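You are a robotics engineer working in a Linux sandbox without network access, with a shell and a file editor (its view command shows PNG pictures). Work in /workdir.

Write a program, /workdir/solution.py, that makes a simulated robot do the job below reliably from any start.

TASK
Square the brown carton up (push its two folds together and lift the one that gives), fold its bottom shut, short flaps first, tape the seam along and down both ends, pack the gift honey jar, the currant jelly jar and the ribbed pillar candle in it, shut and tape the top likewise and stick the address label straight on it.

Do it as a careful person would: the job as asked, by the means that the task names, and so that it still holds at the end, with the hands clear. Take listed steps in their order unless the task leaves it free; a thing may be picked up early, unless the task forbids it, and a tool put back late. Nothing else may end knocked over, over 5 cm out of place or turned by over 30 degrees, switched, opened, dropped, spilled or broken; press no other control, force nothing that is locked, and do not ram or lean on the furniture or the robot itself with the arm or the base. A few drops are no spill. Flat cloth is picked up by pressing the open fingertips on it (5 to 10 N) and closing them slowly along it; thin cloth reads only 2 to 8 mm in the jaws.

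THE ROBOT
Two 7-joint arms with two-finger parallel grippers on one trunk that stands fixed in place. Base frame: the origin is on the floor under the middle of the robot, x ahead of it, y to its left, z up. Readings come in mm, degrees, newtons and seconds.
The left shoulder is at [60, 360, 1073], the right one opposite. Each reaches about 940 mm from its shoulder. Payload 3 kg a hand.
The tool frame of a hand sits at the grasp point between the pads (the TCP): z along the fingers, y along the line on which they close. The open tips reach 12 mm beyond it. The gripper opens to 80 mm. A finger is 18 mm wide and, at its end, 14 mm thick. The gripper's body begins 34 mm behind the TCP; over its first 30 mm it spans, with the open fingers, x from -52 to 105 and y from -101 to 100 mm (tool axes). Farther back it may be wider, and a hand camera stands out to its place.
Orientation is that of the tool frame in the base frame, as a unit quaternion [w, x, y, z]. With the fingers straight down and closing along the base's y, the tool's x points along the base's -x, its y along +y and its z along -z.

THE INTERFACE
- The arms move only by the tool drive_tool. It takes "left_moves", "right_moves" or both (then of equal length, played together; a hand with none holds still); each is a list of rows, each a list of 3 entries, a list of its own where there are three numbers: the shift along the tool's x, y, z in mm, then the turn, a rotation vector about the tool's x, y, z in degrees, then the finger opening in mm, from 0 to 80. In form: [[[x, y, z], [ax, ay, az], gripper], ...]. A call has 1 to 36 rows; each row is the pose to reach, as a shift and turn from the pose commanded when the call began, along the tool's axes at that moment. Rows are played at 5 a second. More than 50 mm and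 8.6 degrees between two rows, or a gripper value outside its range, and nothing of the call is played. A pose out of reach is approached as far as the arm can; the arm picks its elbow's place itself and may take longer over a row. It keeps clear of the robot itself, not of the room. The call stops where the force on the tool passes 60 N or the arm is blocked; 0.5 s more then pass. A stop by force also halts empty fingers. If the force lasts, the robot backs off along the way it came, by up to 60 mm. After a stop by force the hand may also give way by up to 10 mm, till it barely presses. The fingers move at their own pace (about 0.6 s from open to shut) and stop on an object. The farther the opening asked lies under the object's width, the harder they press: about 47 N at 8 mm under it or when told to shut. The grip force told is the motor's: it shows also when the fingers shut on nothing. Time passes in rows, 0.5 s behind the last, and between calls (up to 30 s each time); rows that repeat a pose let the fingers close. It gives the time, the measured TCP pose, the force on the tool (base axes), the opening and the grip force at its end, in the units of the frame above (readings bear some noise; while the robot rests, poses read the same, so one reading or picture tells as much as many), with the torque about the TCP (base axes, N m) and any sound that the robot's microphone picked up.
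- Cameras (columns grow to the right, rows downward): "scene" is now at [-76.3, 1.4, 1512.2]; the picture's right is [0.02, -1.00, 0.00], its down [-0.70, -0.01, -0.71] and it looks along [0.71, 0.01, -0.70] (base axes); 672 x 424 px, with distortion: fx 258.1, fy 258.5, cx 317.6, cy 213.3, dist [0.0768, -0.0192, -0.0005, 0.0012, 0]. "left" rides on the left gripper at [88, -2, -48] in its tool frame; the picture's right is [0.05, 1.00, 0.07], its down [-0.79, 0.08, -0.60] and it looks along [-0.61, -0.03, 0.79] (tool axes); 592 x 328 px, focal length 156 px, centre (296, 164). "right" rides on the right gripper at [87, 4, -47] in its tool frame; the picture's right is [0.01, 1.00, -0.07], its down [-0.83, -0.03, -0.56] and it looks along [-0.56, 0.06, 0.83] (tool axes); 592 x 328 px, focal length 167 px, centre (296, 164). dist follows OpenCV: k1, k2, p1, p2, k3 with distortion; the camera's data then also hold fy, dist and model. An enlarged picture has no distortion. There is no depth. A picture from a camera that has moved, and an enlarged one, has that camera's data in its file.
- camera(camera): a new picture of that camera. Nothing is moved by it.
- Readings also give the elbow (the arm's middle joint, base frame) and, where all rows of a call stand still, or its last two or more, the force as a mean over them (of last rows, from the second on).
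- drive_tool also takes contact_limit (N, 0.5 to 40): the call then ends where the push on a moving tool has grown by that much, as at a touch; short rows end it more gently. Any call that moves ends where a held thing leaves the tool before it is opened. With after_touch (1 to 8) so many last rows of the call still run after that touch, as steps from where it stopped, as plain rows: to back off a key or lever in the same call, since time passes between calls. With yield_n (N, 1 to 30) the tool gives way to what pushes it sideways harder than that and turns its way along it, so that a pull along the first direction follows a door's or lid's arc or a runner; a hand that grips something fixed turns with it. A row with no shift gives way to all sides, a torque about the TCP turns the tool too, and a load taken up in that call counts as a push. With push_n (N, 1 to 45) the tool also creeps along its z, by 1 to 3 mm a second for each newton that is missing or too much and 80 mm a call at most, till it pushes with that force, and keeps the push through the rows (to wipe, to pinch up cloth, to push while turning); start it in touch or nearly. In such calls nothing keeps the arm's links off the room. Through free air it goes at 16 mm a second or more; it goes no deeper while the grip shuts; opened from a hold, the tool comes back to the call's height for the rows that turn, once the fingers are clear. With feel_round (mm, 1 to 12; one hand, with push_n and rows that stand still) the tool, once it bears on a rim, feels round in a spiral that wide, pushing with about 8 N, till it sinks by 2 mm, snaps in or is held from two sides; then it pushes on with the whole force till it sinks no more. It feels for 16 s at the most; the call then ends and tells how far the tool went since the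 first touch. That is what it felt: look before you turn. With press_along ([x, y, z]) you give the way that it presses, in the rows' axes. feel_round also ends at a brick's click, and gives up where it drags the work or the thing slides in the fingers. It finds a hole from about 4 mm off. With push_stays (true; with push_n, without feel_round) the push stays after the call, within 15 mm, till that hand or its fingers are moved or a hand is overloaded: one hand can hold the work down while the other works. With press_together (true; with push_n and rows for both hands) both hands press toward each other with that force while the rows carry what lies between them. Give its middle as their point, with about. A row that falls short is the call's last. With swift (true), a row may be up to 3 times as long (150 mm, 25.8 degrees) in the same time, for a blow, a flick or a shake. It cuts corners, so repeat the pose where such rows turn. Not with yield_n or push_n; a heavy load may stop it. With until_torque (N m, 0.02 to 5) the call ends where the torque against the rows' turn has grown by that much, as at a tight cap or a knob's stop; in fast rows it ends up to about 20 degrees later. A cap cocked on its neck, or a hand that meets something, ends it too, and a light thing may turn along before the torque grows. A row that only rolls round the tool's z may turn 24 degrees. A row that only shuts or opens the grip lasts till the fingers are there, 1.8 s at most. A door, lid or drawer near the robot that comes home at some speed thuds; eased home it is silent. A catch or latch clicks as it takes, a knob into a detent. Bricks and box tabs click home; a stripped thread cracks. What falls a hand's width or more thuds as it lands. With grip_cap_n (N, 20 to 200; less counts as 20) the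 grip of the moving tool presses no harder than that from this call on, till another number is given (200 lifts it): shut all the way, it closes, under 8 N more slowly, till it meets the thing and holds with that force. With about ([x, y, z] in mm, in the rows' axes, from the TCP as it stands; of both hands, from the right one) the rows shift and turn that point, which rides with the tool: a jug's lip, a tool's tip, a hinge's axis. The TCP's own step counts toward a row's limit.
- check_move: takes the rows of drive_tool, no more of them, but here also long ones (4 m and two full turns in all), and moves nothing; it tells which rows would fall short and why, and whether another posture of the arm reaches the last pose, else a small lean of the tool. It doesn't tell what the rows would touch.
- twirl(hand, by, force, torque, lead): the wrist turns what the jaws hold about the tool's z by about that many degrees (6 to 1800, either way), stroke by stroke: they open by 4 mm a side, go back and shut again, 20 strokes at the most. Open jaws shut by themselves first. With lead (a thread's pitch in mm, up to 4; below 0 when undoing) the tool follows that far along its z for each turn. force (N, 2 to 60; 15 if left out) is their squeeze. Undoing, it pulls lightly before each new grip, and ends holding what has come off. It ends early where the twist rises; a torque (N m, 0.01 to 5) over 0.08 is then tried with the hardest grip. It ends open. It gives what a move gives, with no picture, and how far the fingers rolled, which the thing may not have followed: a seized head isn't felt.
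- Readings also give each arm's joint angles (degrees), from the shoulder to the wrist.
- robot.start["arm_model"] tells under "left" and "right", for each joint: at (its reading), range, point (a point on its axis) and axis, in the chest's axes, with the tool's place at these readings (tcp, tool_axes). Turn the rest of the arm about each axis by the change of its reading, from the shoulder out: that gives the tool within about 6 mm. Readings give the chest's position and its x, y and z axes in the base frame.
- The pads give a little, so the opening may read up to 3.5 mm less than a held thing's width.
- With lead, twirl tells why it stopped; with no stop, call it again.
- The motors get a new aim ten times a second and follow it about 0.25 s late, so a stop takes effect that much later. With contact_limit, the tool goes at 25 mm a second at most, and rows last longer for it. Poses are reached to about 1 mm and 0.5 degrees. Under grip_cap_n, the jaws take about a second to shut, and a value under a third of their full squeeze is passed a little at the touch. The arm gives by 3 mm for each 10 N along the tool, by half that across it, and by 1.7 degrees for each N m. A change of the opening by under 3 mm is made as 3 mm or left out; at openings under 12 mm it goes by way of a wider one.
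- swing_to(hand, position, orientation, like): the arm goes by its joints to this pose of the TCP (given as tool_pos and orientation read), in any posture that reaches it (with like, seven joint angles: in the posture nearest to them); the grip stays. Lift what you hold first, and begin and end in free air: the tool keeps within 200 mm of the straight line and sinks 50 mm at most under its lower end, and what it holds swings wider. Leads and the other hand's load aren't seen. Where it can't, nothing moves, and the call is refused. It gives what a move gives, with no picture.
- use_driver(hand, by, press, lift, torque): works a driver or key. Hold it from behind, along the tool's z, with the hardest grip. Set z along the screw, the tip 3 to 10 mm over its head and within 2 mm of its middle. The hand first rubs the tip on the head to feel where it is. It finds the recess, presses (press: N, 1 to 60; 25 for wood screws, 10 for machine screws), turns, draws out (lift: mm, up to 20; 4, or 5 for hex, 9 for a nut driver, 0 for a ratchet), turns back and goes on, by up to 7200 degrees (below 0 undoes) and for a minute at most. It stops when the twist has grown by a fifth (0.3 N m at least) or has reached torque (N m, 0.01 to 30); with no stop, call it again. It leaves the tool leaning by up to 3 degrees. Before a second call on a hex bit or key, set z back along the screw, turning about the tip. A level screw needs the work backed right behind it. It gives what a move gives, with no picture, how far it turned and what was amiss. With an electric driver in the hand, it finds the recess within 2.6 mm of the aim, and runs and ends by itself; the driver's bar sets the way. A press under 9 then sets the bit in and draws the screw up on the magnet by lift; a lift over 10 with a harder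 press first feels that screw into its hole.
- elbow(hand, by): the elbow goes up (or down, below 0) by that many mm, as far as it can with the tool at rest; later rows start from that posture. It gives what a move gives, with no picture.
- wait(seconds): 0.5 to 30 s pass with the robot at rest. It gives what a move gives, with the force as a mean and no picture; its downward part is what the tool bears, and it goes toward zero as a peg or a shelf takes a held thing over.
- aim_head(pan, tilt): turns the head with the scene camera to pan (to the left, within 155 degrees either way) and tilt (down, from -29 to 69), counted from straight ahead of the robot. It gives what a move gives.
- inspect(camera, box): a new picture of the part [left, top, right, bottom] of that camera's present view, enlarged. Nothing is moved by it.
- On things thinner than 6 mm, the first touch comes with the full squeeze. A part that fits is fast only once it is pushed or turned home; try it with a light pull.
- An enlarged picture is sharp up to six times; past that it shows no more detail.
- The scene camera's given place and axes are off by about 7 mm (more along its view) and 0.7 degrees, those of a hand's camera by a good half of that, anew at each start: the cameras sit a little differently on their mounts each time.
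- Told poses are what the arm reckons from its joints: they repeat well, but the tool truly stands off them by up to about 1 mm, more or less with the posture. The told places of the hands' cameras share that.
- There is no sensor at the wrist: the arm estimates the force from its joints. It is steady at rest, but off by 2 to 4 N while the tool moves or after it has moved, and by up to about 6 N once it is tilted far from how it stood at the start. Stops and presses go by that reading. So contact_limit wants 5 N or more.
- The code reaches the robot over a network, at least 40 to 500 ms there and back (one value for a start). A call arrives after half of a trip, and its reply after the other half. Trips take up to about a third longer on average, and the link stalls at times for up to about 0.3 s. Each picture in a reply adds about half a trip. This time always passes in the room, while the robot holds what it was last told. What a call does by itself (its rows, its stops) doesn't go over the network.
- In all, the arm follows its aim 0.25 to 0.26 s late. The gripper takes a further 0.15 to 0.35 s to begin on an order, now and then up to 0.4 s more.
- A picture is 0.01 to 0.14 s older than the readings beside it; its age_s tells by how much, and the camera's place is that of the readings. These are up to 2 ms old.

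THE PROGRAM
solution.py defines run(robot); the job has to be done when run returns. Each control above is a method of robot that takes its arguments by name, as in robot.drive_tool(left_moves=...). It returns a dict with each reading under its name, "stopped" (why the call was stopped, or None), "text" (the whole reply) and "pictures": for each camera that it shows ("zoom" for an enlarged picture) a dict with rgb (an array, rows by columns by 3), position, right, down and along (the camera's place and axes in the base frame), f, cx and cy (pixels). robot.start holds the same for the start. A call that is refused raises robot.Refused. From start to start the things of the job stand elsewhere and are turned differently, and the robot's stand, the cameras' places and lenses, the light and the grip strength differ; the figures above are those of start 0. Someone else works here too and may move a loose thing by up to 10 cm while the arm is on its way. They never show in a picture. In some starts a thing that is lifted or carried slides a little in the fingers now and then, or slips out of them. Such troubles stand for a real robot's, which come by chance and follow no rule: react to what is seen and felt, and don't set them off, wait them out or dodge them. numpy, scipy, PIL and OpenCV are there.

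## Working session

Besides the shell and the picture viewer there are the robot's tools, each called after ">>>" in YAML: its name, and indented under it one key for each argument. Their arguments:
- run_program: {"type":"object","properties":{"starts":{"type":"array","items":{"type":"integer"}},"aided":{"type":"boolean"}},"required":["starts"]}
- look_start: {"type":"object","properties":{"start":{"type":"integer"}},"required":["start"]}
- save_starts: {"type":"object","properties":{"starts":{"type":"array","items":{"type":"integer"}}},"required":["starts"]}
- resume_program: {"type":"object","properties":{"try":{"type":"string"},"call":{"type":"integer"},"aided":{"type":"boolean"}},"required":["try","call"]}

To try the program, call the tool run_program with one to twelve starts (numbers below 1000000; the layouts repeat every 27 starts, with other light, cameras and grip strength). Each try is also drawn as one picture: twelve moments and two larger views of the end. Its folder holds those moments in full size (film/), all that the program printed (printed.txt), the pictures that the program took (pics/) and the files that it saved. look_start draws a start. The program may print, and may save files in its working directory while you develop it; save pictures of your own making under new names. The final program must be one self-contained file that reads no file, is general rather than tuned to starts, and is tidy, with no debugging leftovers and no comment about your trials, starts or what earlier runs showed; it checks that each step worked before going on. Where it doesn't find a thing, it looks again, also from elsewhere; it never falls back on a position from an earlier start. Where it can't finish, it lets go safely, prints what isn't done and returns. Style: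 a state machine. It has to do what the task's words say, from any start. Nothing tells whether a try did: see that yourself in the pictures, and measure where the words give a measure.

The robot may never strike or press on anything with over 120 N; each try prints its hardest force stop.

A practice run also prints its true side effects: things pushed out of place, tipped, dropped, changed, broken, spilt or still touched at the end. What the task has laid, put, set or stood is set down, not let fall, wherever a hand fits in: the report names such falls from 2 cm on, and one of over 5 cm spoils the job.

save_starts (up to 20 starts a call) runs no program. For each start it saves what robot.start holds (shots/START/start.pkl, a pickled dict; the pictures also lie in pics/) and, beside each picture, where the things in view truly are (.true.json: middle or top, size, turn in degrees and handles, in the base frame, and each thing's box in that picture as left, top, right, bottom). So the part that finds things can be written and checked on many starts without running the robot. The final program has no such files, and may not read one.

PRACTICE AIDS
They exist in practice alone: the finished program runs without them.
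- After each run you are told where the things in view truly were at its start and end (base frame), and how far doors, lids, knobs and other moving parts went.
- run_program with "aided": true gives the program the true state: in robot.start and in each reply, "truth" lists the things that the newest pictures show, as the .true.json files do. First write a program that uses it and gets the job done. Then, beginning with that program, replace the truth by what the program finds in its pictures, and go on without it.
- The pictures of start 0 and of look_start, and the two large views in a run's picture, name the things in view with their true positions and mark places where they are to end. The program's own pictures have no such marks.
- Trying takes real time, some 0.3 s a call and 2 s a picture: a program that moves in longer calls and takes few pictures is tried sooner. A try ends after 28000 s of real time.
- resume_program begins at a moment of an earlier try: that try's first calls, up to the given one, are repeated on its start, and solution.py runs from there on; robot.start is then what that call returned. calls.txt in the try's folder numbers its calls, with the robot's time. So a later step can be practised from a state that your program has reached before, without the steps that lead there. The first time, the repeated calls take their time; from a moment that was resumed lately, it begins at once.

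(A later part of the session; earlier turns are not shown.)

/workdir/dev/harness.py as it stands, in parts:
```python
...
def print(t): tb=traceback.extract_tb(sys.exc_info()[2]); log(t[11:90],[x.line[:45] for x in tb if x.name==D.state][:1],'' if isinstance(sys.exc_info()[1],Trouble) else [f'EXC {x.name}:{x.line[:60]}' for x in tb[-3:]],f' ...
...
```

View /tmp/ends141.png

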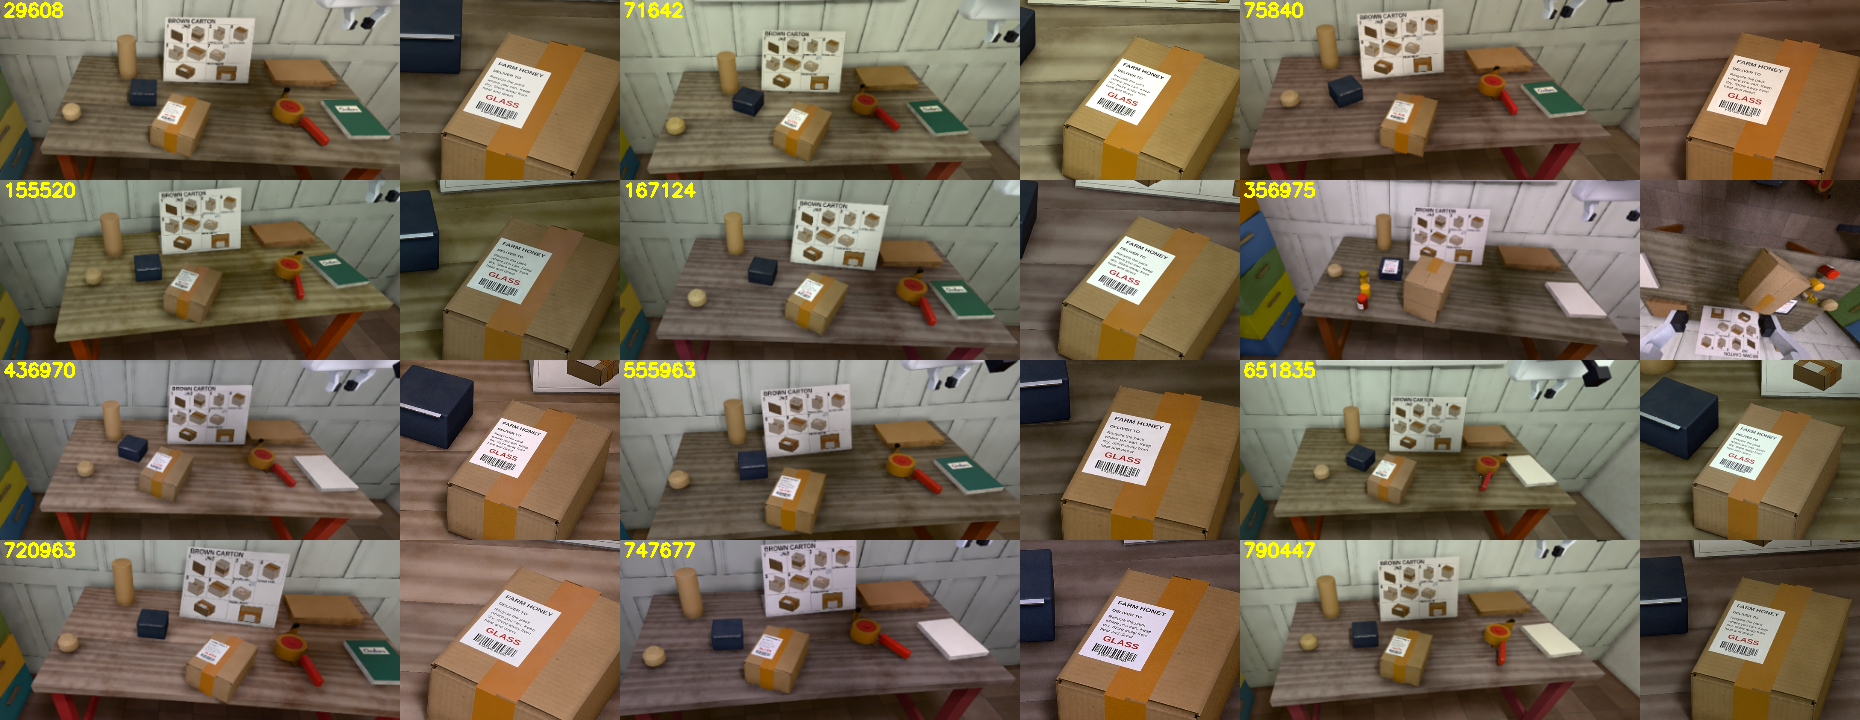

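View /workdir/runs/141_start356975/film.png

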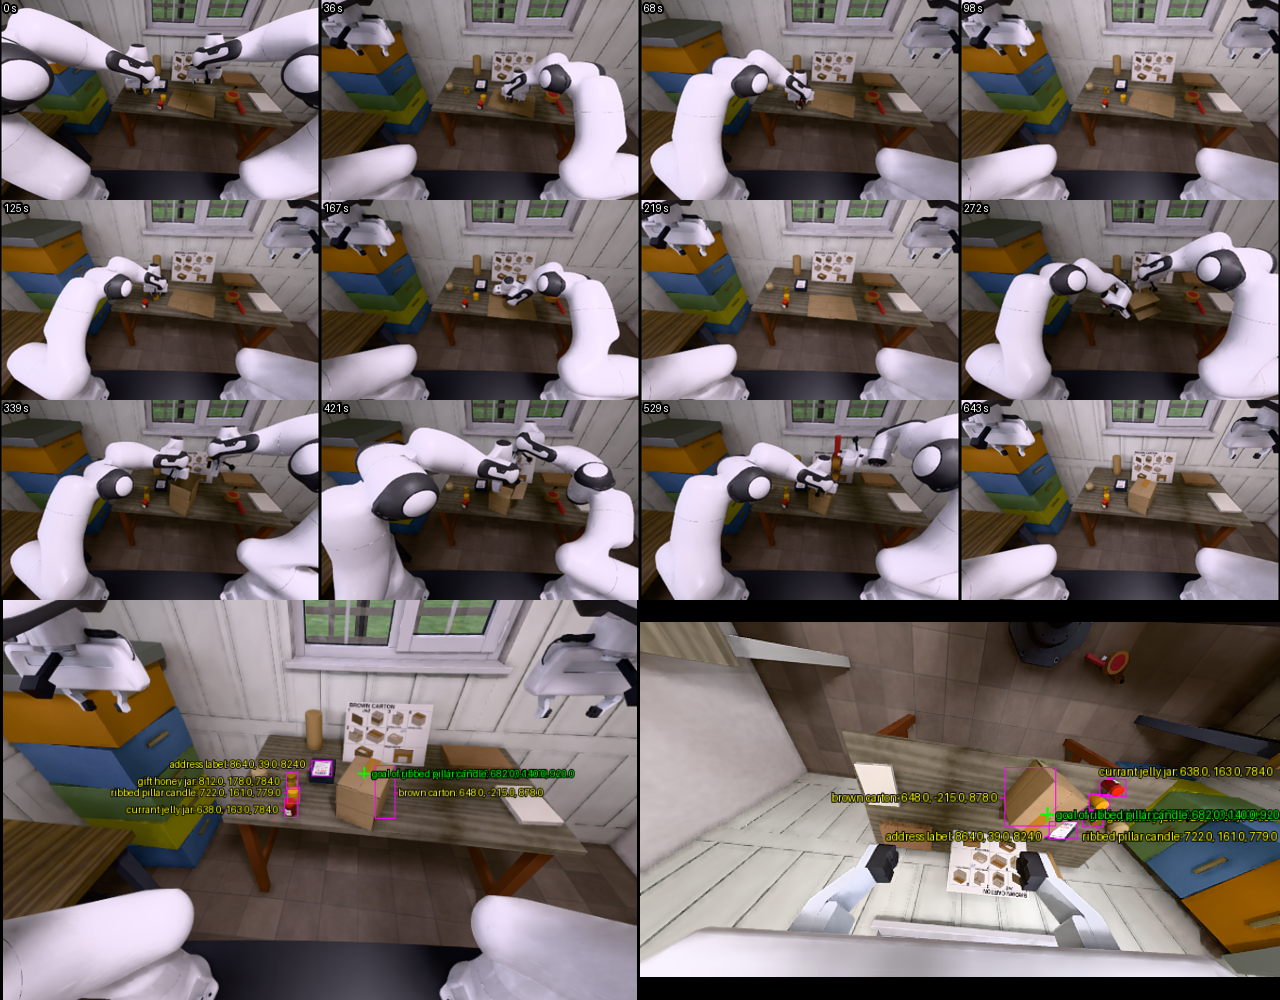

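```bash
cd /workdir/dev; sed -n 255,296p ../runs/141_start356975/calls.txt; wc -l src/*; grep -n "def \|^class " src/60_job.py | head -150
```

```text
255 509.4 s drive_tool
256 511.8 s drive_tool
257 514.0 s drive_tool
258 519.3 s drive_tool
259 520.7 s drive_tool
260 521.9 s drive_tool
261 525.3 s drive_tool
262 527.5 s drive_tool
263 529.2 s drive_tool
264 533.4 s drive_tool
265 535.6 s drive_tool
266 537.2 s drive_tool
267 540.2 s drive_tool
268 541.4 s drive_tool
269 542.8 s drive_tool
270 544.0 s drive_tool
271 545.7 s drive_tool
272 547.3 s drive_tool
273 548.8 s drive_tool
274 551.0 s drive_tool
275 552.6 s drive_tool
276 555.3 s drive_tool
277 557.5 s drive_tool
278 558.6 s drive_tool
279 560.8 s drive_tool
280 562.0 s drive_tool
281 563.2 s drive_tool
282 564.8 s drive_tool
283 569.9 s drive_tool
284 572.1 s drive_tool
285 573.5 s drive_tool
286 574.9 s drive_tool
287 576.0 s drive_tool
288 577.2 s drive_tool
289 578.4 s drive_tool
290 580.2 s drive_tool
291 582.0 s drive_tool
292 583.8 s drive_tool
293 585.6 s drive_tool
294 587.4 s drive_tool
295 589.4 s drive_tool
296 590.9 s wait
   117 src/10_base.py
    97 src/20_arm.py
   239 src/30_bot.py
    69 src/35_things.py
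   357 src/40_vision.py
   280 src/45_eyes.py
   366 src/50_scripts.py
   185 src/55_tape.py
    51 src/57_label.py
   132 src/58_room.py
   850 src/60_job.py
  2743 total
24:class Job:
27:    def __init__(self, robot):
37:    def run(self):
43:    def step(self, state):
56:    def done(self, part):
60:    def bottom_shut(self):
64:    def unpacked(self):
71:    def back_off(self, hands):
75:        def let_go(hand):
81:        def rise(hand):
84:        def goes_well(action, *arguments):
101:    def holding(self, hand, *parts):
105:    def put_back(self):
118:    def set_down(self, hand, depth):
123:    def has_moved(self, was, now, leeway):
128:    def see(self, *likely):
133:    def due(self):
146:    def find_goods(self):
154:    def others(self, good):
157:    def neighbours(self, good):
160:    def has_room(self, good, script, slack=0):
167:    def carton_balls(self):
170:    def with_room(self, good, scripts, parts, slack=0):
173:    def carry(self, good, goal, scripts):
198:    def part_with(self, hand, good, place, leave):
214:    def draw(self, hand, script, name):
224:    def carton_room(self):
228:    def free_places(self, good, balls):
238:    def move_aside(self, good):
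253:    def prepare(self):
265:    def feel_table(self):
277:    def survey(self):
295:    def clear_way(self):
299:    def find_good(self):
318:    def ways_to_stand(self, good, fallen, yaws=(0, 60, -60, 120, -120)):
322:    def draw_good(self):
324:        def way_is_clear(place):
341:    def stand_good(self):
356:    def approach_flat(self, script):
363:    def nudge(self):
376:    def square(self):
393:    def find_fold(self):
403:    def stand_up(self):
420:    def find_tube(self):
434:    def find_carton(self):
442:    def on_spot(self):
446:    def fetch_carton(self):
464:    def spread(self):
490:    def fold_short(self):
519:    def crease_between_walls(self, script, first, holder):
535:    def fold_long(self):
558:    def hold_shut(self):
569:    def turn_over(self):
592:    def bend_back(self):
606:    def find_side_up(self):
608:        def standing(height):
623:    def find_gun(self):
638:    def beside_carton(self, scripts):
643:    def draw_by_roll(self, strokes, yaw, trail=0):
650:    def tip_gun(self):
659:    def draw_gun(self):
668:    def return_gun(self):
694:    def fetch_gun(self):
715:    def tape(self):
742:    def check_tape(self):
758:    def ways_into(self, good, place, camera):
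766:    def pack(self):
788:    def make_room(self):
807:    def take_label(self):
818:    def stick_label(self):
833:    def dab(self, dabs):
840:    def check_label(self):
849:def run(robot):
```

```bash
cd /workdir/dev; sed -n 1,127p src/60_job.py; sed -n 615,757p src/60_job.py
```

```text
# ---------------------------------------------------------------- the job

SIDES = ((1, 1), (-1, 1), (1, -1), (-1, -1))
TRIES, VISITS = 3, 16

# The places in the carton, in the order of filling: along, across, where the hand's camera points, and for which goods.
BERTHS = (47, -8, 180, (HONEY, JELLY)), (0, 38, -90, (CANDLE,)), (-48, -8, 0, (HONEY, JELLY))

# The parts of a script in which a good is taken; and the hand's leans to try, each with the margin that it may give up.
TAKING = "approach", "reach", "lift"
GRIP_LEANS = ([0], 0), ([-22, 22], 0), ([-40, 40], 0), ([-12, 12, -25, 25], 7), ([-12, 12, -25, 25], 13)

# Where to go on after trouble in a state; other states are simply tried again.
AGAIN = {"clear_way": "find_good", "pack": "find_good", "stand_good": "find_good", "draw_good": "find_good",
         "nudge": "survey", "square": "find_fold", "stand_up": "find_tube", "fetch_carton": "find_carton",
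         "spread": "find_carton", "fold_short": "find_carton", "fold_long": "find_carton", "hold_shut": "find_carton",
         "tip_gun": "find_gun", "draw_gun": "find_gun", "return_gun": "find_gun", "fetch_gun": "find_gun",
         "tape": "find_gun", "check_tape": "find_carton", "turn_over": "find_side_up", "bend_back": "find_side_up",
         "take_label": "make_room", "stick_label": "check_label", "check_label": "make_room"}


class Job:
    """The state machine. Each state does one step, checks it and names the next state."""

    def __init__(self, robot):
        self.bot = Bot(robot)
        self.eyes = Eyes(self.bot)
        self.troubles, self.visits = Counter(), Counter()
        self.undone = ["squaring the carton", "taping its bottom", "packing", "taping its top", "labelling"]
        self.goods, self.offset = {}, np.zeros(3)
        self.held = self.handled = self.gun_home = None
        self.holds_flaps = self.butt_is_hemmed_in = False
        self.flaps = self.aimed_flaps = UPRIGHT

    def run(self):
        state = "prepare"
        while state != "end":
            state = self.step(state)
        print("Not done: " + ", ".join(self.undone) if self.undone else "The parcel is ready.")

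    def step(self, state):
        self.visits[state] += 1
        try:
            require(self.visits[state] <= VISITS, "the work does not get on")
            return getattr(self, state)()
        except Exception as trouble:
            print(f"Trouble in {state}: {trouble}")
        stage = state, len(self.undone), len(self.unpacked)
        self.troubles[stage] += 1
        again = self.troubles[stage] < TRIES
        backed_off = self.back_off(["right"] if again and self.holds_flaps else HANDS)
        return AGAIN.get(state, state) if again and backed_off else "end"

    def done(self, part):
        self.undone = [other for other in self.undone if other != part]

    @property
    def bottom_shut(self):
        return "taping its bottom" not in self.undone

    @property
    def unpacked(self):
        if "packing" not in self.undone:
            return []
        return [good for good in GOODS if not (self.bottom_shut and self.box.holds(self.goods[good]))]

    # ------------------------------------------------------------ helpers of several states

    def back_off(self, hands):
        """Puts back what is held, and takes hands away from the work. Tells whether that went well."""
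        bot = self.bot

        def let_go(hand):
            bot.settle(hand)
            require(not self.held or self.held[0] != hand, "the held thing has not been set down")
            if bot.aim[hand].gap < 3:
                bot.jaws(hand, min(80, bot.gap(hand) + 16))

        def rise(hand):
            bot.shift(hand, Z * np.clip(bot.floor + 230 - bot.aim[hand].p[2], 0, 130), step=15)

        def goes_well(action, *arguments):
            try:
                action(*arguments)
                return True
            except Trouble as trouble:
                print(f"Trouble in backing off: {trouble}")
                return False

        for _ in range(TRIES):
            outcomes = [goes_well(partial(bot.call, "wait", seconds=1)), not self.held or goes_well(self.put_back)]
            upper_first = sorted(hands, key=lambda hand: -bot.aim[hand].p[2])
            outcomes += [goes_well(let_go, hand) for hand in upper_first]
            outcomes += [goes_well(action, hand) for hand in upper_first for action in (rise, bot.park)]
            if all(outcomes):
                return True
        return False

    def holding(self, hand, *parts):
        """Notes that a hand holds a thing, which it will carry through these parts of a script."""
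        self.held = hand, [pair[HANDS.index(hand)] for part in parts for pair in part]

    def put_back(self):
        """Takes the held thing back along its way, from the nearest pose of that on, as far as it goes."""
        bot, (hand, way) = self.bot, self.held
        here = bot.aim[hand]
        if bot.gap(hand) > 2:
            nearest = min(range(len(way)), key=lambda i: here.steps_to(way[i], 5, 2))
            with suppress(Trouble):
                bot.go(hand, here.up(max(0, way[nearest].p[2] - here.p[2])), *way[nearest::-1], step=20, hold=2)
            bot.call("wait", seconds=1)
        if bot.gap(hand) > 2:
            self.set_down(hand, bot.aim[hand].p[2] - self.eyes.table)
        self.held, self.let_go_at = None, bot.aim[hand].p

    def set_down(self, hand, depth):
        require(self.bot.touch(hand, -Z * depth), "nothing is felt under the thing to set down")
        self.held, self.let_go_at = None, self.bot.aim[hand].p
        self.bot.jaws(hand, min(80, self.bot.gap(hand) + 18))

    def has_moved(self, was, now, leeway):
        """Whether a hand's camera finds a thing off its place. The same offset twice is one between the cameras."""
        before, self.offset = self.offset, now - was
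        return norm(self.offset) > leeway and (norm(self.offset - before) > 5 or norm(self.offset) > 2 * leeway)

                self.box, self.flaps = box, flaps
                return "turn_over"
        self.box = standing(ON_BOTTOM)
        self.see(UPRIGHT)
        return self.due()

    # ------------------------------------------------------------ states: tape

    def find_gun(self):
        """Looks for the gun; once taken, it has to lie again as it did."""
        try:
            self.gun = gun = self.eyes.seek("right", self.eyes.gun, self.layout.edge)
        except Trouble:
            if self.gun_home:
                return "tip_gun"
            raise
        home = self.gun_home or gun
        if gun.corner != home.corner or norm(gun.c - home.c) > 22 or abs(wrap(gun.yaw - home.yaw)) > 13:
            far_back = self.layout.inside(gun.at(GUN_BUTT)) > 350
            return "draw_gun" if far_back or self.butt_is_hemmed_in else "return_gun"
        self.gun_home = None
        return "fetch_gun" if self.holds_flaps else "check_tape"

    def beside_carton(self, scripts):
        """Those scripts in which the right hand keeps off the carton, with the left hand staying where it is."""
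        return [{"stay": lefts([self.bot.aim["left"]]), **script} for script in scripts
                if clearance(hand_balls(script), self.carton_balls()) > 5]

    def draw_by_roll(self, strokes, yaw, trail=0):
        scripts = [draw_script("right", Box(start, yaw), Box(end, yaw), spin, 0, lean, trail)
                   for (start, end), lean, spin in product(strokes, (0, 25), (180, 140, 220, 90, 270, 0))]
        script = self.bot.begin(self.beside_carton(scripts), ["left"])
        self.bot.both(script["approach"], hold=2)
        self.draw("right", script, "tape gun")

    def tip_gun(self):
        """Tips over a gun that has fallen on edge; onto its proper side, if there is room for it there."""
        gun = self.eyes.seek("right", self.eyes.gun_on_edge, self.layout.edge)
        strokes = [[gun.at(-8, side * across, EDGEWISE_TOP[2]) for across in (8, 90)] for side in (-1, 1)
                   if self.layout.inside(place := gun.at(0, side * 85)) > 30
                   and room(self.carton_balls(), goods_posts([place]))[0] > 20]
        self.draw_by_roll(strokes, gun.yaw, trail=20)
        return "find_gun"

    def draw_gun(self):
        """Draws a stray gun, whose butt the hand cannot get at, toward the open table."""
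        self.butt_is_hemmed_in = False
        roll = self.gun.at(*GUN_HUB)
        goal = vec(BENCH[0], self.box.c[1] - 430, roll[2])
        goal += self.layout.edge.u * (110 - self.layout.inside(goal))
        self.draw_by_roll([(roll, roll + unit(goal - roll) * min(140, norm(goal - roll)))], self.gun.yaw)
        return "find_gun"

    def return_gun(self):
        bot, toward = self.bot, np.sign((self.gun.c[:2] - SHOULDERS["right"]) @ self.gun.v[:2])
        for lean, roll in product((GOOD_LEAN, 0, -25), (0, 12 * toward, 22 * toward)):
            scripts = self.beside_carton([return_script(self.gun, self.gun_home, lean, roll, side, way)
                                          for side in (0, 1) for way in (0, 1)])
            if bot.can_follow(scripts, ["left"]):
                break
        else:
            return "draw_gun"
        script = bot.begin(scripts, ["left"])
        self.butt_is_hemmed_in = True
        bot.both(script["approach"])
        bot.reach(script["reach"])
        bot.jaws("right", 0, grip_cap_n=20)
        require(abs(bot.gap("right") - 26) < 9, "the gun's handle is not in the jaws")
        self.butt_is_hemmed_in = False
        self.holding("right", script["lay"][::-1], script["carry"][::-1])
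        bot.both(script["lift"], step=15, hold=3)
        bot.both(script["carry"], step=20, angle=5, hold=3)
        bot.reach(script["lay"], 20, 15)
        self.held = None
        bot.jaws("right", 40)
        bot.both(script["leave"], step=20)
        bot.park("right")
        return "find_gun"

    def fetch_gun(self):
        bot, eyes, gun = self.bot, self.eyes, self.gun
        grasp = Pose(gun.at(*GUN_GRASP[:2], 28), turn(Z, gun.yaw) @ GUN_TO_TOOL, 0)
        self.taping = script = bot.begin([tape_script(self.box, grasp, bot.aim["left"], kind) for kind in (0, 1, -1)],
                                         staying=["left"], loads={"right": GUN_BALLS})
        bot.go("right", script["approach"][0][1], hold=1)
        with suppress(Trouble):
            self.gun = eyes.gun_near(gun, "right")
        if self.has_moved(gun.c, self.gun.c, 12):
            bot.park("right")
            return "find_gun"
        self.gun_home = gun
        bot.both(script["approach"][1:])
        bot.reach(script["reach"])
        bot.jaws("right", 0, grip_cap_n=200)
        require(abs(bot.gap("right") - 21) < 5, "the gun's handle is not in the jaws")
        self.holding("right", script["lay"], script["back"][::-1])
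        bot.both(script["lift"], step=20)
        bot.both(script["bring"], step=30, hold=2)
        return "tape"

    def tape(self):
        bot, script, run = self.bot, self.taping, TapeRun(self.bot, self.box)
        self.holds_flaps = False
        bot.bear("left", run.HOLD)
        bot.both(script["true up"], step=10, hold=2)
        bot.both(script["rise"], step=20)
        run.land(50, -60, 70)
        lay = rights([pose.by(pose.R[:, 0] * run.slid) for _, pose in script["lay"]])
        self.holding("right", lay, script["back"][::-1])
        require(run.slid < 38, "the gun has slid far out of the jaws")
        run.climb()
        run.land(96, 0, 40)
        run.roll_to(70)
        bot.both(script["change"][:-1], step=20, hold=1)
        bot.settle("left")
        bot.go("left", script["change"][-1][0].up(-3), step=8, hold=2)
        bot.bear("left", run.HOLD)
        run.roll_to(-95)
        run.descend()
        run.cut()
        bot.both(script["back"], step=30)
        bot.both(lay, step=20, hold=2)
        self.set_down("right", 30)
        bot.move(left=[bot.aim["left"].up(70)], right=[bot.aim["right"].up(110)], step=20)
        bot.park()
        return "find_gun"

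    def check_tape(self):
        bot, eyes = self.bot, self.eyes
        self.see(SHUT)
        require(eyes.is_shut(self.box) and eyes.seam_is_taped(self.box), "the seam is not taped all along")
        require(eyes.end_is_taped(self.box, -1, "scene"), "the near end is not taped")
        bot.both(bot.begin([peek_script(self.box, lean) for lean in (10, 0, -10)])["peek"], hold=2)
        require(eyes.end_is_taped(self.box, 1, "right"), "the far end is not taped")
        bot.park()
        if self.bottom_shut:
            self.done("taping its top")
            return "make_room"
        self.done("taping its bottom")
        return "turn_over"

    # ------------------------------------------------------------ states: goods and label
```

```bash
cd /workdir/dev; cat src/55_tape.py
```

```text
# ---------------------------------------------------------------- the tape gun
# Its axes: x from the handle to the roller, y toward the roll, z up as it lies.

ROLLER = vec(139, -54, 0)
ROLLER_RADIUS = 12.0
GUN_GRASP = vec(-42, -18, 0)
GUN_TO_TOOL = np.diag([-1.0, 1.0, -1.0])
GUN_BALLS = np.array([[*GUN_TO_TOOL @ (vec(x, y, 0) - GUN_GRASP), radius]
                      for x, y, radius in ((-135, -18, 22), (-95, -18, 22), (37, 8, 58), (105, -35, 35))])
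GUN_HALF_THICKNESS = 28.0
GOOD_LEAN = 32.0
TAPE_DOWN = 43.0
AT_WALL = HALF_LENGTH + ROLLER_RADIUS
UP_WALL, OVER_LID, DOWN_WALL = 0.0, 6.0, 88.0


def gun_pose(roller, travel, pitch, wind=0.0, slid=0.0):
    """The right hand that holds the gun's roller at a point, its handle pitched ahead from upright.

    The wrist is rolled on by wind; slid is how far the handle has come out of the jaws.
    """
    x = -Z * cos(pitch) - travel * sin(pitch)
    y = -travel * cos(pitch) + Z * sin(pitch)
    gun = np.column_stack([x, y, np.cross(x, y)])
    return Pose(roller + gun @ (GUN_GRASP - ROLLER - X * slid), gun @ GUN_TO_TOOL @ turn(Z, wind), 0)


def brace_pose(box, kind):
    """The left hand pressing on the far long flap, clear of the gun's way."""
    point = box.at(-20, 56, LID)
    if kind == 0:
        return Pose.touching(point, axes(leaning(box.v, 28), x=box.v), (FINGER_HALF_WIDTH, 0, FINGER_END), 50)
    return pusher(point, box.v, 30, kind, 40)


def tape_script(box, grasp, fork, kind):
    """The gun is taken at grasp, run from the far end wall over the lid to the near one, and laid back.

    In a weak grip it sags as it is lifted; pressing its side against the carton's trues it up again.
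    """
    def gun(along, up, pitch=OVER_LID, across=0.0, wind=0.0):
        return gun_pose(box.at(along, across, LID + up), -box.u, pitch, wind)

    brace, lifted, beside = brace_pose(box, kind), grasp.up(150), -HALF_WIDTH - GUN_HALF_THICKNESS
    aside, ahead = gun(50, -40, across=-225), Pose(vec(705, -540, lifted.p[2]), GUN_TO_TOOL, 0)
    return {"approach": [(fork, lifted.jaws(64)), (None, grasp.up(45).jaws(64))],
            "reach": rights([grasp.jaws(64)]),
            "lift": rights([grasp.up(40), lifted]),
            "bring": rights([ahead, aside]),
            "true up": rights([gun(40, -50, across=beside + 2)]),
            "rise": rights([gun(40, -50, across=beside - 10), gun(50, 70, across=beside - 10)]),
            "start": rights([gun(AT_WALL + 20, -TAPE_DOWN, UP_WALL, wind=30), gun(AT_WALL, 30, UP_WALL), gun(70, 12)]),
            "change": lefts([fork.up(45), fork.up(60).by(box.v * 90), brace.up(45), brace]),
            "finish": rights([gun(0, 12), *(gun(-AT_WALL - 10, 14, pitch) for pitch in (OVER_LID, 33, 60, DOWN_WALL)),
                              gun(-AT_WALL, -TAPE_DOWN, DOWN_WALL), gun(-AT_WALL - 25, -TAPE_DOWN, 30)]),
            "back": rights([gun(-AT_WALL - 25, 60, 30), gun(-60, 70, 20, -130), aside.up(70), ahead, lifted]),
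            "lay": rights([grasp.up(15)])}


def return_script(gun, home, lean, roll, side, way):
    """The right hand lifts a stray gun lightly by its butt, so that it dangles, and lays it down at home.

    The hand leans back from the roller by lean and sideways by roll; side picks where its camera is, and way
    how it turns. Half a turn more, made between two good leans, brings an overturned gun onto its proper side.
    """
    def hand(gun, along, up, yaw, tilt):
        point = gun.at(along, GUN_HANDLE[1], GUN_HANDLE[2] + up)
        return Pose.touching(point, tilt @ axes(-Z, x=heading(yaw)), 3 * Z, 0)

    flips = gun.corner != home.corner and lean >= GOOD_LEAN
    home = home if flips else replace(home, corner=gun.corner)
    yaw, spin = gun.yaw + 180 * side, (home.yaw - gun.yaw + 180 * flips) % 360 - 360 * way
    grasp = hand(gun, GUN_BUTT + 22, 0, yaw, turn(gun.u, roll) @ turn(gun.v, -lean))
    before = grasp.by(-grasp.R[:, 2] * 45).jaws(66)
    midway = Pose(vec(600, -560, gun.c[2] + 480), axes(-Z, x=heading(yaw + spin / 2)), 0)
    laying = [hand(home, along, up, yaw + spin, turn(home.v, -GOOD_LEAN)) for along, up in
              [(30, 320), *((30 - 286 * cos(a), 286 * sin(a)) for a in (90, 80, 70, 60, 45)), (GUN_BUTT, 60),
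               (GUN_BUTT + 7, -1)]]
    return {"approach": rights([before.up(120), before]),
            "reach": rights([grasp.jaws(66)]),
            "lift": rights([grasp.up(20), grasp.up(290)]),
            "carry": rights([grasp.up(450).toward(midway, 0.3), midway, laying[0]]),
            "lay": rights(laying[1:]),
            "leave": rights([laying[-1].by(Z * 80 - home.u * 40).jaws(40)])}


def peek_script(box, lean):
    """The right hand holds its camera beyond the far end wall."""
    peek = Pose(box.at(125, 0, LID + 32), axes(leaning(box.u, lean), x=box.u), 80)
    return {"peek": rights([peek.by(Z * 60 - box.u * 40), peek])}


class TapeRun:
    """One pass of the gun's roller up the far end wall, along the seam and down the near end wall.

    Places are those of the roller's axle: along u from the carton's middle, and up from its lid.
    """
    FAR_PUSH, LID_PUSH, NEAR_PUSH, HOLD = 6.5, 11.0, 8.5, 27.0

    def __init__(self, bot, box):
        self.bot, self.box = bot, box
        self.slid = self.wind = self.along = 0.0
        self.sink = 2.0
        self.tare = np.zeros(3)
        self.unwinds = False

    def go(self, *places, across=0.0, step=10):
        """Takes the roller through places (along, up, pitch)."""
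        poses = [gun_pose(self.box.at(along, across, LID + up), -self.box.u, pitch, self.wind, self.slid)
                 for along, up, pitch in places]
        self.bot.go("right", *poses, step=step, angle=5, hold=2)
        self.unwinds |= "heard: rip" in self.bot.now["text"]

    def missing(self, push, outward):
        return push - (self.bot.force("right") - self.tare) @ outward

    def feel(self, by, what):
        """Moves the roller till it touches and tells how far. The stop ends the left hand's push, so renews that."""
        start, holding = self.bot.pose("right").p, self.bot.aim["left"]
        require(self.bot.touch("right", by), f"the gun's roller does not find {what}")
        self.bot.go("left", holding, step=3, hold=2)
        self.bot.bear("left", self.HOLD)
        return norm(self.bot.pose("right").p - start)

    def land(self, along, across, up):
        """Feels for the lid from above, which tells how far the gun has slid out of the jaws."""
        self.along = along
        self.go((along, up, OVER_LID), across=across, step=20)
        self.tare, depth = self.bot.force("right"), 0
        for _ in range(4):
            farther = self.feel(-Z * (up + 20 - depth), "the lid")
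            depth += farther
            if farther < 1.5 or self.missing(2.5, Z) < 0:
                break
        self.slid += up - ROLLER_RADIUS - depth

    def climb(self):
        """The wrist's roll presses the roller on the far wall. That prises weak jaws apart, so it goes by torque."""
        bot = self.bot
        self.go((self.along, 40, OVER_LID), across=-60)
        self.go((AT_WALL + 15, 40, UP_WALL), (AT_WALL + 15, -TAPE_DOWN, UP_WALL), step=25)
        self.go((AT_WALL + 8, -TAPE_DOWN, UP_WALL))
        tare, width = bot.torque("right"), bot.gap("right")
        wanted = self.FAR_PUSH * (ROLLER[0] - GUN_GRASP[0]) / 1000
        self.wind = 2.2 * wanted
        for up in np.linspace(-TAPE_DOWN, 0, 3, endpoint=False):
            while True:
                self.go((AT_WALL, up, UP_WALL), step=6)
                missing = wanted - (tare - bot.torque("right")) @ self.box.v
                prised = bot.gap("right") > width + 1
                if missing < 0.2 or self.wind > 26:
                    break
                require(prised or self.wind < 12, "the gun's roller does not find the far wall")
                self.wind += 7 if prised else max(1, 2 * missing)
        self.go((AT_WALL, 0, UP_WALL), step=6)
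        self.wind = 0.0
        self.go((AT_WALL, 0, UP_WALL), (AT_WALL + 8, 0, UP_WALL), (AT_WALL + 5, 30, UP_WALL))
        require(self.unwinds, "no tape is heard to come off the roll")

    def roll_to(self, end):
        for self.along in (self.along, *np.linspace(self.along, end, math.ceil((self.along - end) / 35) + 1)):
            self.go((self.along, ROLLER_RADIUS - self.sink, OVER_LID))
            self.sink += np.clip(0.18 * self.missing(self.LID_PUSH, Z), -3, 3)

    def descend(self):
        """The gun points at the near wall, so that the push runs along its handle."""
        self.go((-HALF_LENGTH + 2, ROLLER_RADIUS - self.sink, OVER_LID), (-AT_WALL - 4, 18, OVER_LID))
        self.go(*((-AT_WALL - 10, 14, pitch) for pitch in np.linspace(OVER_LID, DOWN_WALL, 7)[1:]),
                (-AT_WALL - 16, -16, DOWN_WALL), (-AT_WALL - 11, -16, DOWN_WALL))
        self.tare = self.bot.force("right")
        self.along = self.feel(self.box.u * 30, "the near wall") - AT_WALL - 11 + 2
        for up in (-16, *np.linspace(-16, -TAPE_DOWN, 4)):
            self.go((self.along, up, DOWN_WALL), step=6)
            self.along += np.clip(0.25 * self.missing(self.NEAR_PUSH, -self.box.u), -2, 3)

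    def cut(self):
        """Tips the handle up till the blade is heard to part the tape."""
        for pitch in (76, 64, 54, *range(46, 19, -5)):
            self.go((self.along, -TAPE_DOWN, pitch))
            if "snap" in self.bot.now["text"]:
                break
            self.along += np.clip(0.8 * self.missing(5, -self.box.u), -3, 4)
        self.go((-AT_WALL - 25, -TAPE_DOWN, pitch))
```

```bash
cd /workdir; cp solution.py dev/bak/final_140.py
cat > solution.py <<'EOF'
def run(robot):
    print(robot.start["text"][:1500])
    r = robot.camera(camera="right")
    r = robot.inspect(camera="scene", box=[280, 80, 480, 240])
    for t in r.get("truth", []):
        if "gun" in str(t) : print(t)
    print(robot.wait(seconds=0.5)["text"][:1200])
EOF
```

```text
(no output)
```

>>> resume_program:
  try: "141_start356975"
  call: 294
  aided: true

```text
start 356975: the program ran to its end; ended at 589 s after 3 calls; force stops 0; side effects: parcel back bottom is still touched; parcel gun is still touched; picture: runs/142_start356975/film.png
truly, at the start (base frame, mm): gift honey jar middle [812.0, 178.0, 784.0], turned 29.0 degrees; brown carton inside top [691.0, -146.0, 832.0], turned -109.0 degrees; currant jelly jar middle [626.0, 36.0, 784.0], turned -145.0 degrees; ribbed pillar candle middle [718.0, 15.0, 779.0], turned 138.0 degrees; address label middle [864.0, 39.0, 824.0], turned -96.0 degrees; brown carton back bottom flap middle [594.0, -281.0, 760.0], turned to 0.0 degrees (shut 90.0, open 0.0); brown carton right bottom flap middle [587.0, -311.0, 753.0], turned to -0.0 degrees (shut 90.0, open 0.0); brown carton back wall middle [678.0, -310.0, 760.0], turned to 178.0 degrees (shut 90.0, open 0.0); brown carton front bottom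 flap middle [646.0, -130.0, 750.0], turned to 0.0 degrees (shut 90.0, open 0.0); brown carton left bottom flap middle [660.0, -103.0, 757.0], turned to 0.0 degrees (shut 90.0, open 0.0); brown carton left wall middle [740.0, -131.0, 757.0], turned to 2.0 degrees (shut 90.0, open 0.0); brown carton back top flap middle [761.0, -340.0, 760.0], turned to 0.0 degrees (shut 90.0, open 0.0); brown carton left top flap middle [820.0, -159.0, 757.0], turned to 0.0 degrees (shut 90.0, open 0.0); label feeder middle [889.0, 37.0, 786.0], turned -96.0 degrees
truly, at the end (base frame, mm): brown carton middle [647.0, -215.0, 878.0], turned -24.0 degrees; gift honey jar middle [812.0, 178.0, 784.0], turned 29.0 degrees; brown carton inside top [680.0, -140.0, 920.0], turned -24.0 degrees; currant jelly jar middle [638.0, 163.0, 784.0], turned -145.0 degrees; ribbed pillar candle middle [722.0, 161.0, 779.0], turned 138.0 degrees; address label middle [864.0, 39.0, 824.0], turned -96.0 degrees; brown carton back bottom flap middle [703.0, -105.0, 926.0], turned to 90.3 degrees (shut 90.0, open 0.0); brown carton back wall middle [720.0, -68.0, 878.0], turned to 92.4 degrees (shut 90.0, open 0.0); brown carton left bottom flap middle [618.0, -113.0, 922.0], turned to 90.0 degrees (shut 90.0, open 0.0); red tape gun middle [638.0, -126.0, 1080.0], turned -106.0 degrees; brown carton front bottom flap middle [663.0, -178.0, 926.0], turned to 90.3 degrees (shut 90.0, open 0.0); brown carton right bottom flap middle [749.0, -169.0, 922.0], turned to 90.0 degrees (shut 90.0, open 0.0); brown carton left wall middle [582.0, -95.0, 878.0], turned to 87.6 degrees (shut 90.0, open 0.0); brown carton back top flap middle [720.0, -69.0, 789.0], turned to 0.4 degrees (shut 90.0, open 0.0);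 brown carton left top flap middle [582.0, -95.0, 793.0], turned to 0.1 degrees (shut 90.0, open 0.0); brown carton front top flap middle [647.0, -214.0, 789.0], turned to 0.6 degrees (shut 90.0, open 0.0)
truly, parts that move: brown carton back bottom flap turns from 90 (shut) to 0 (open) degrees: 0 at the start, -5.8 to 90.3 on the way, 90.3 at the end; brown carton right bottom flap turns from 90 (shut) to 0 (open) degrees: -0 at the start, -0 to 113.2 on the way, 90 at the end; brown carton back wall turns from 90 (shut) to 0 (open) degrees: 178 at the start, 45 to 178 on the way, 92.4 at the end; brown carton front bottom flap turns from 90 (shut) to 0 (open) degrees: 0 at the start, -135.7 to 90.3 on the way, 90.3 at the end; brown carton left bottom flap turns from 90 (shut) to 0 (open) degrees: 0 at the start, -1.3 to 112.4 on the way, 90 at the end; brown carton left wall turns from 90 (shut) to 0 (open) degrees: 2 at the start, 2 to 135 on the way, 87.6 at the end; brown carton back top flap turns from 90 (shut) to 0 (open) degrees: 0 at the start, -1.2 to 3.1 on the way, 0.4 at the end; brown carton left top flap turns from 90 (shut) to 0 (open) degrees: 0 at the start, 0 to 0.1 on the way, 0.1 at the end
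clock: 587.4
left_tool_pos: [688.2, -85.9, 941.6]
left_orientation: [0.131, 0.815, 0.527, -0.202]
left_force: [-4.8, 0.6, 26.0]
left_mean force: [-4.67, 0.79, 26.16]
left_torque: [0.14, 0.22, -0.36]
left_finger_gap: 50.8
left_grasp_force: 1.3
left_joint angles: [7.3, 53.5, 35.3, 68.8, 0.1, 60.6, -84.8]
left_elbow: [345.1, 274.8, 1207.0]
right_tool_pos: [616.5, -121.3, 1133.8]
right_orientation: [-0.346, 0.58, 0.395, 0.623]
right_force: [17.3, -14.2, 7.3]
right_mean force: [17.52, -13.62, 7.14]
right_torque: [0.97, 0.79, -0.96]
right_finger_gap: 21.8
right_grasp_force: 61.4
right_joint angles: [-8.4, -0.9, 19.1, 132.5, 117.8, 63.8, 36.4]
right_elbow: [136.0, -344.0, 1390.0]
right joints allow a turn about the tool's z of: [80.0, -240.0]
the left forearm leant on something, up to 24 N
chest position: [-0.8, 0.1, 1073.0]
chest axes: [[1.0, 0.0, 0.0007], [0.0, 1.0, -0.0001], [-0.0007, 0.0001, 1.0]]
head pan, tilt: [0.6, 42.8]
heard: snap
{'name': 'red tape gun', 'centre': [638.0, -126.0, 1080.0], 'size': [307.0, 125.0, 58.0], 'yaw': -106.0, 'tilt': 71, 'foot_top_z': [922.0, 1239.0], 'handles': [[632.0, -88.0, 1167.0]]}
clock: 588.7
left_tool_pos: [688.2, -85.9, 941.6]
left_orientation: [0.131, 0.815, 0.527, -0.202]
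left_force: [-4.8, 0.8, 25.5]
left_mean force: [-4.76, 0.77, 25.59]
left_torque: [0.14, 0.23, -0.36]
left_finger_gap: 50.8
left_grasp_force: 1.7
left_joint angles: [7.3, 53.5, 35.3, 68.8, 0.1, 60.6, -84.8]
left_elbow: [345.1, 274.8, 1207.0]
right_tool_pos: [616.5, -121.3, 1133.8]
right_orientation: [-0.347, 0.58, 0.395, 0.623]
right_force: [17.3, -14.2, 7.2]
right_mean force: [17.32, -14.25, 7.19]
right_torque: [0.99, 0.78, -0.96]
right_finger_gap: 21.8
right_grasp_force: 61.0
right_joint angles: [-8.4, -0.9, 19.1, 132.6, 117.8, 63.8, 36.4]
right_elbow: [136.0, -344.0, 1390.0]
the left forearm leant on something, up to 20 N
chest position: [-0.8, 0.1, 1073.0]
chest axes: [[1.0, 0.0, 0.0007], [0.0, 1.0, -0.0001], [-0.0007, 0.0001, 1.0]]
head pan, tilt: [0.6, 42.8]
```

```bash
cd /workdir; cp dev/bak/final_140.py solution.py; md5sum solution.py; ls -d runs/142*; ls runs/142*/pics | tail
```

```text
e531363c1f922fba7b7ce9084b38ef57  solution.py
runs/142_start356975
338_right.json
338_right.png
339_zoom.json
339_zoom.png
```

```bash
cd /workdir/dev; python mont.py -c 2 -w 900 ../runs/142_start356975/pics/338_right.png ../runs/142_start356975/pics/339_zoom.png; cat b.py | head -60; cat lf.sh
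```

```text
/workdir/runs/142_start356975 (1800, 565) ['338_right.png', '339_zoom.png']
#!/usr/bin/env python3
"""b.py [-r run state] [-s stop] [-v st1,st2(=2)] [-n (no aid)] : build the dev solution.py"""
import sys,glob,base64,os,py_compile
a=sys.argv[1:]; saved=[]; first=''; stop=''; verb={}; aid=True
while a:
    if a[0]=='-r':
        rn,_,sn=a[1].partition('/'); d=glob.glob('/workdir/runs/%03d_*%s'%(int(rn),sn and 'start'+sn))[0]; f=sorted(glob.glob(f'{d}/st_*{a[2]}.pkl' if not a[2].isdigit() else f'{d}/st_{int(a[2]):04d}_*.pkl'))[-1]
        saved.append(base64.b64encode(open(f,'rb').read()).decode()); print('resume',os.path.basename(d),'call',int(os.path.basename(f).split('_')[1])); a=a[3:]
    elif a[0]=='-s': stop=a[1]; a=a[2:]
    elif a[0]=='-v': verb={x.split('=')[0]:int((x+'=1').split('=')[1]) for x in a[1].split(',')}; a=a[2:]
    elif a[0]=='-f': first=a[1]; a=a[2:]
    elif a[0]=='-n': aid=False; a=a[1:]
src=''.join(open(f).read() for f in sorted(glob.glob('/workdir/dev/src/*.py')))+open('/workdir/dev/harness.py').read()
if aid: src+=open('/workdir/dev/aid.py').read()
if os.path.exists('/workdir/dev/x.py'): src+=open('/workdir/dev/x.py').read()
open('/workdir/solution.py','w').write(src+f'SAVED={saved!r}; STOP_AT={stop!r}; START={first!r}; VERBOSE={verb!r}\n'); py_compile.compile('/workdir/solution.py',doraise=True)
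from lint import lint
print(lint(open('/workdir/solution.py').read()) or 'ok')
#!/bin/bash
# lf.sh RUN : troubles only
for d in $(ls -d /workdir/runs/$(printf %03d $1)_* | sort -V); do echo "## ${d##*start}: $(grep -E '^==|^=(return_gun|fetch_carton|find_fold|stand_good|hold_shut)|^[a-z_]+:|FAIL|BAD|STOP|EXC|label on|thud|backing' $d/log.txt | grep -vE '^   lyin.*FAIL' | cut -c1-${2:-130} | tr '\n' ' ' | tr -s ' ')"; done
```

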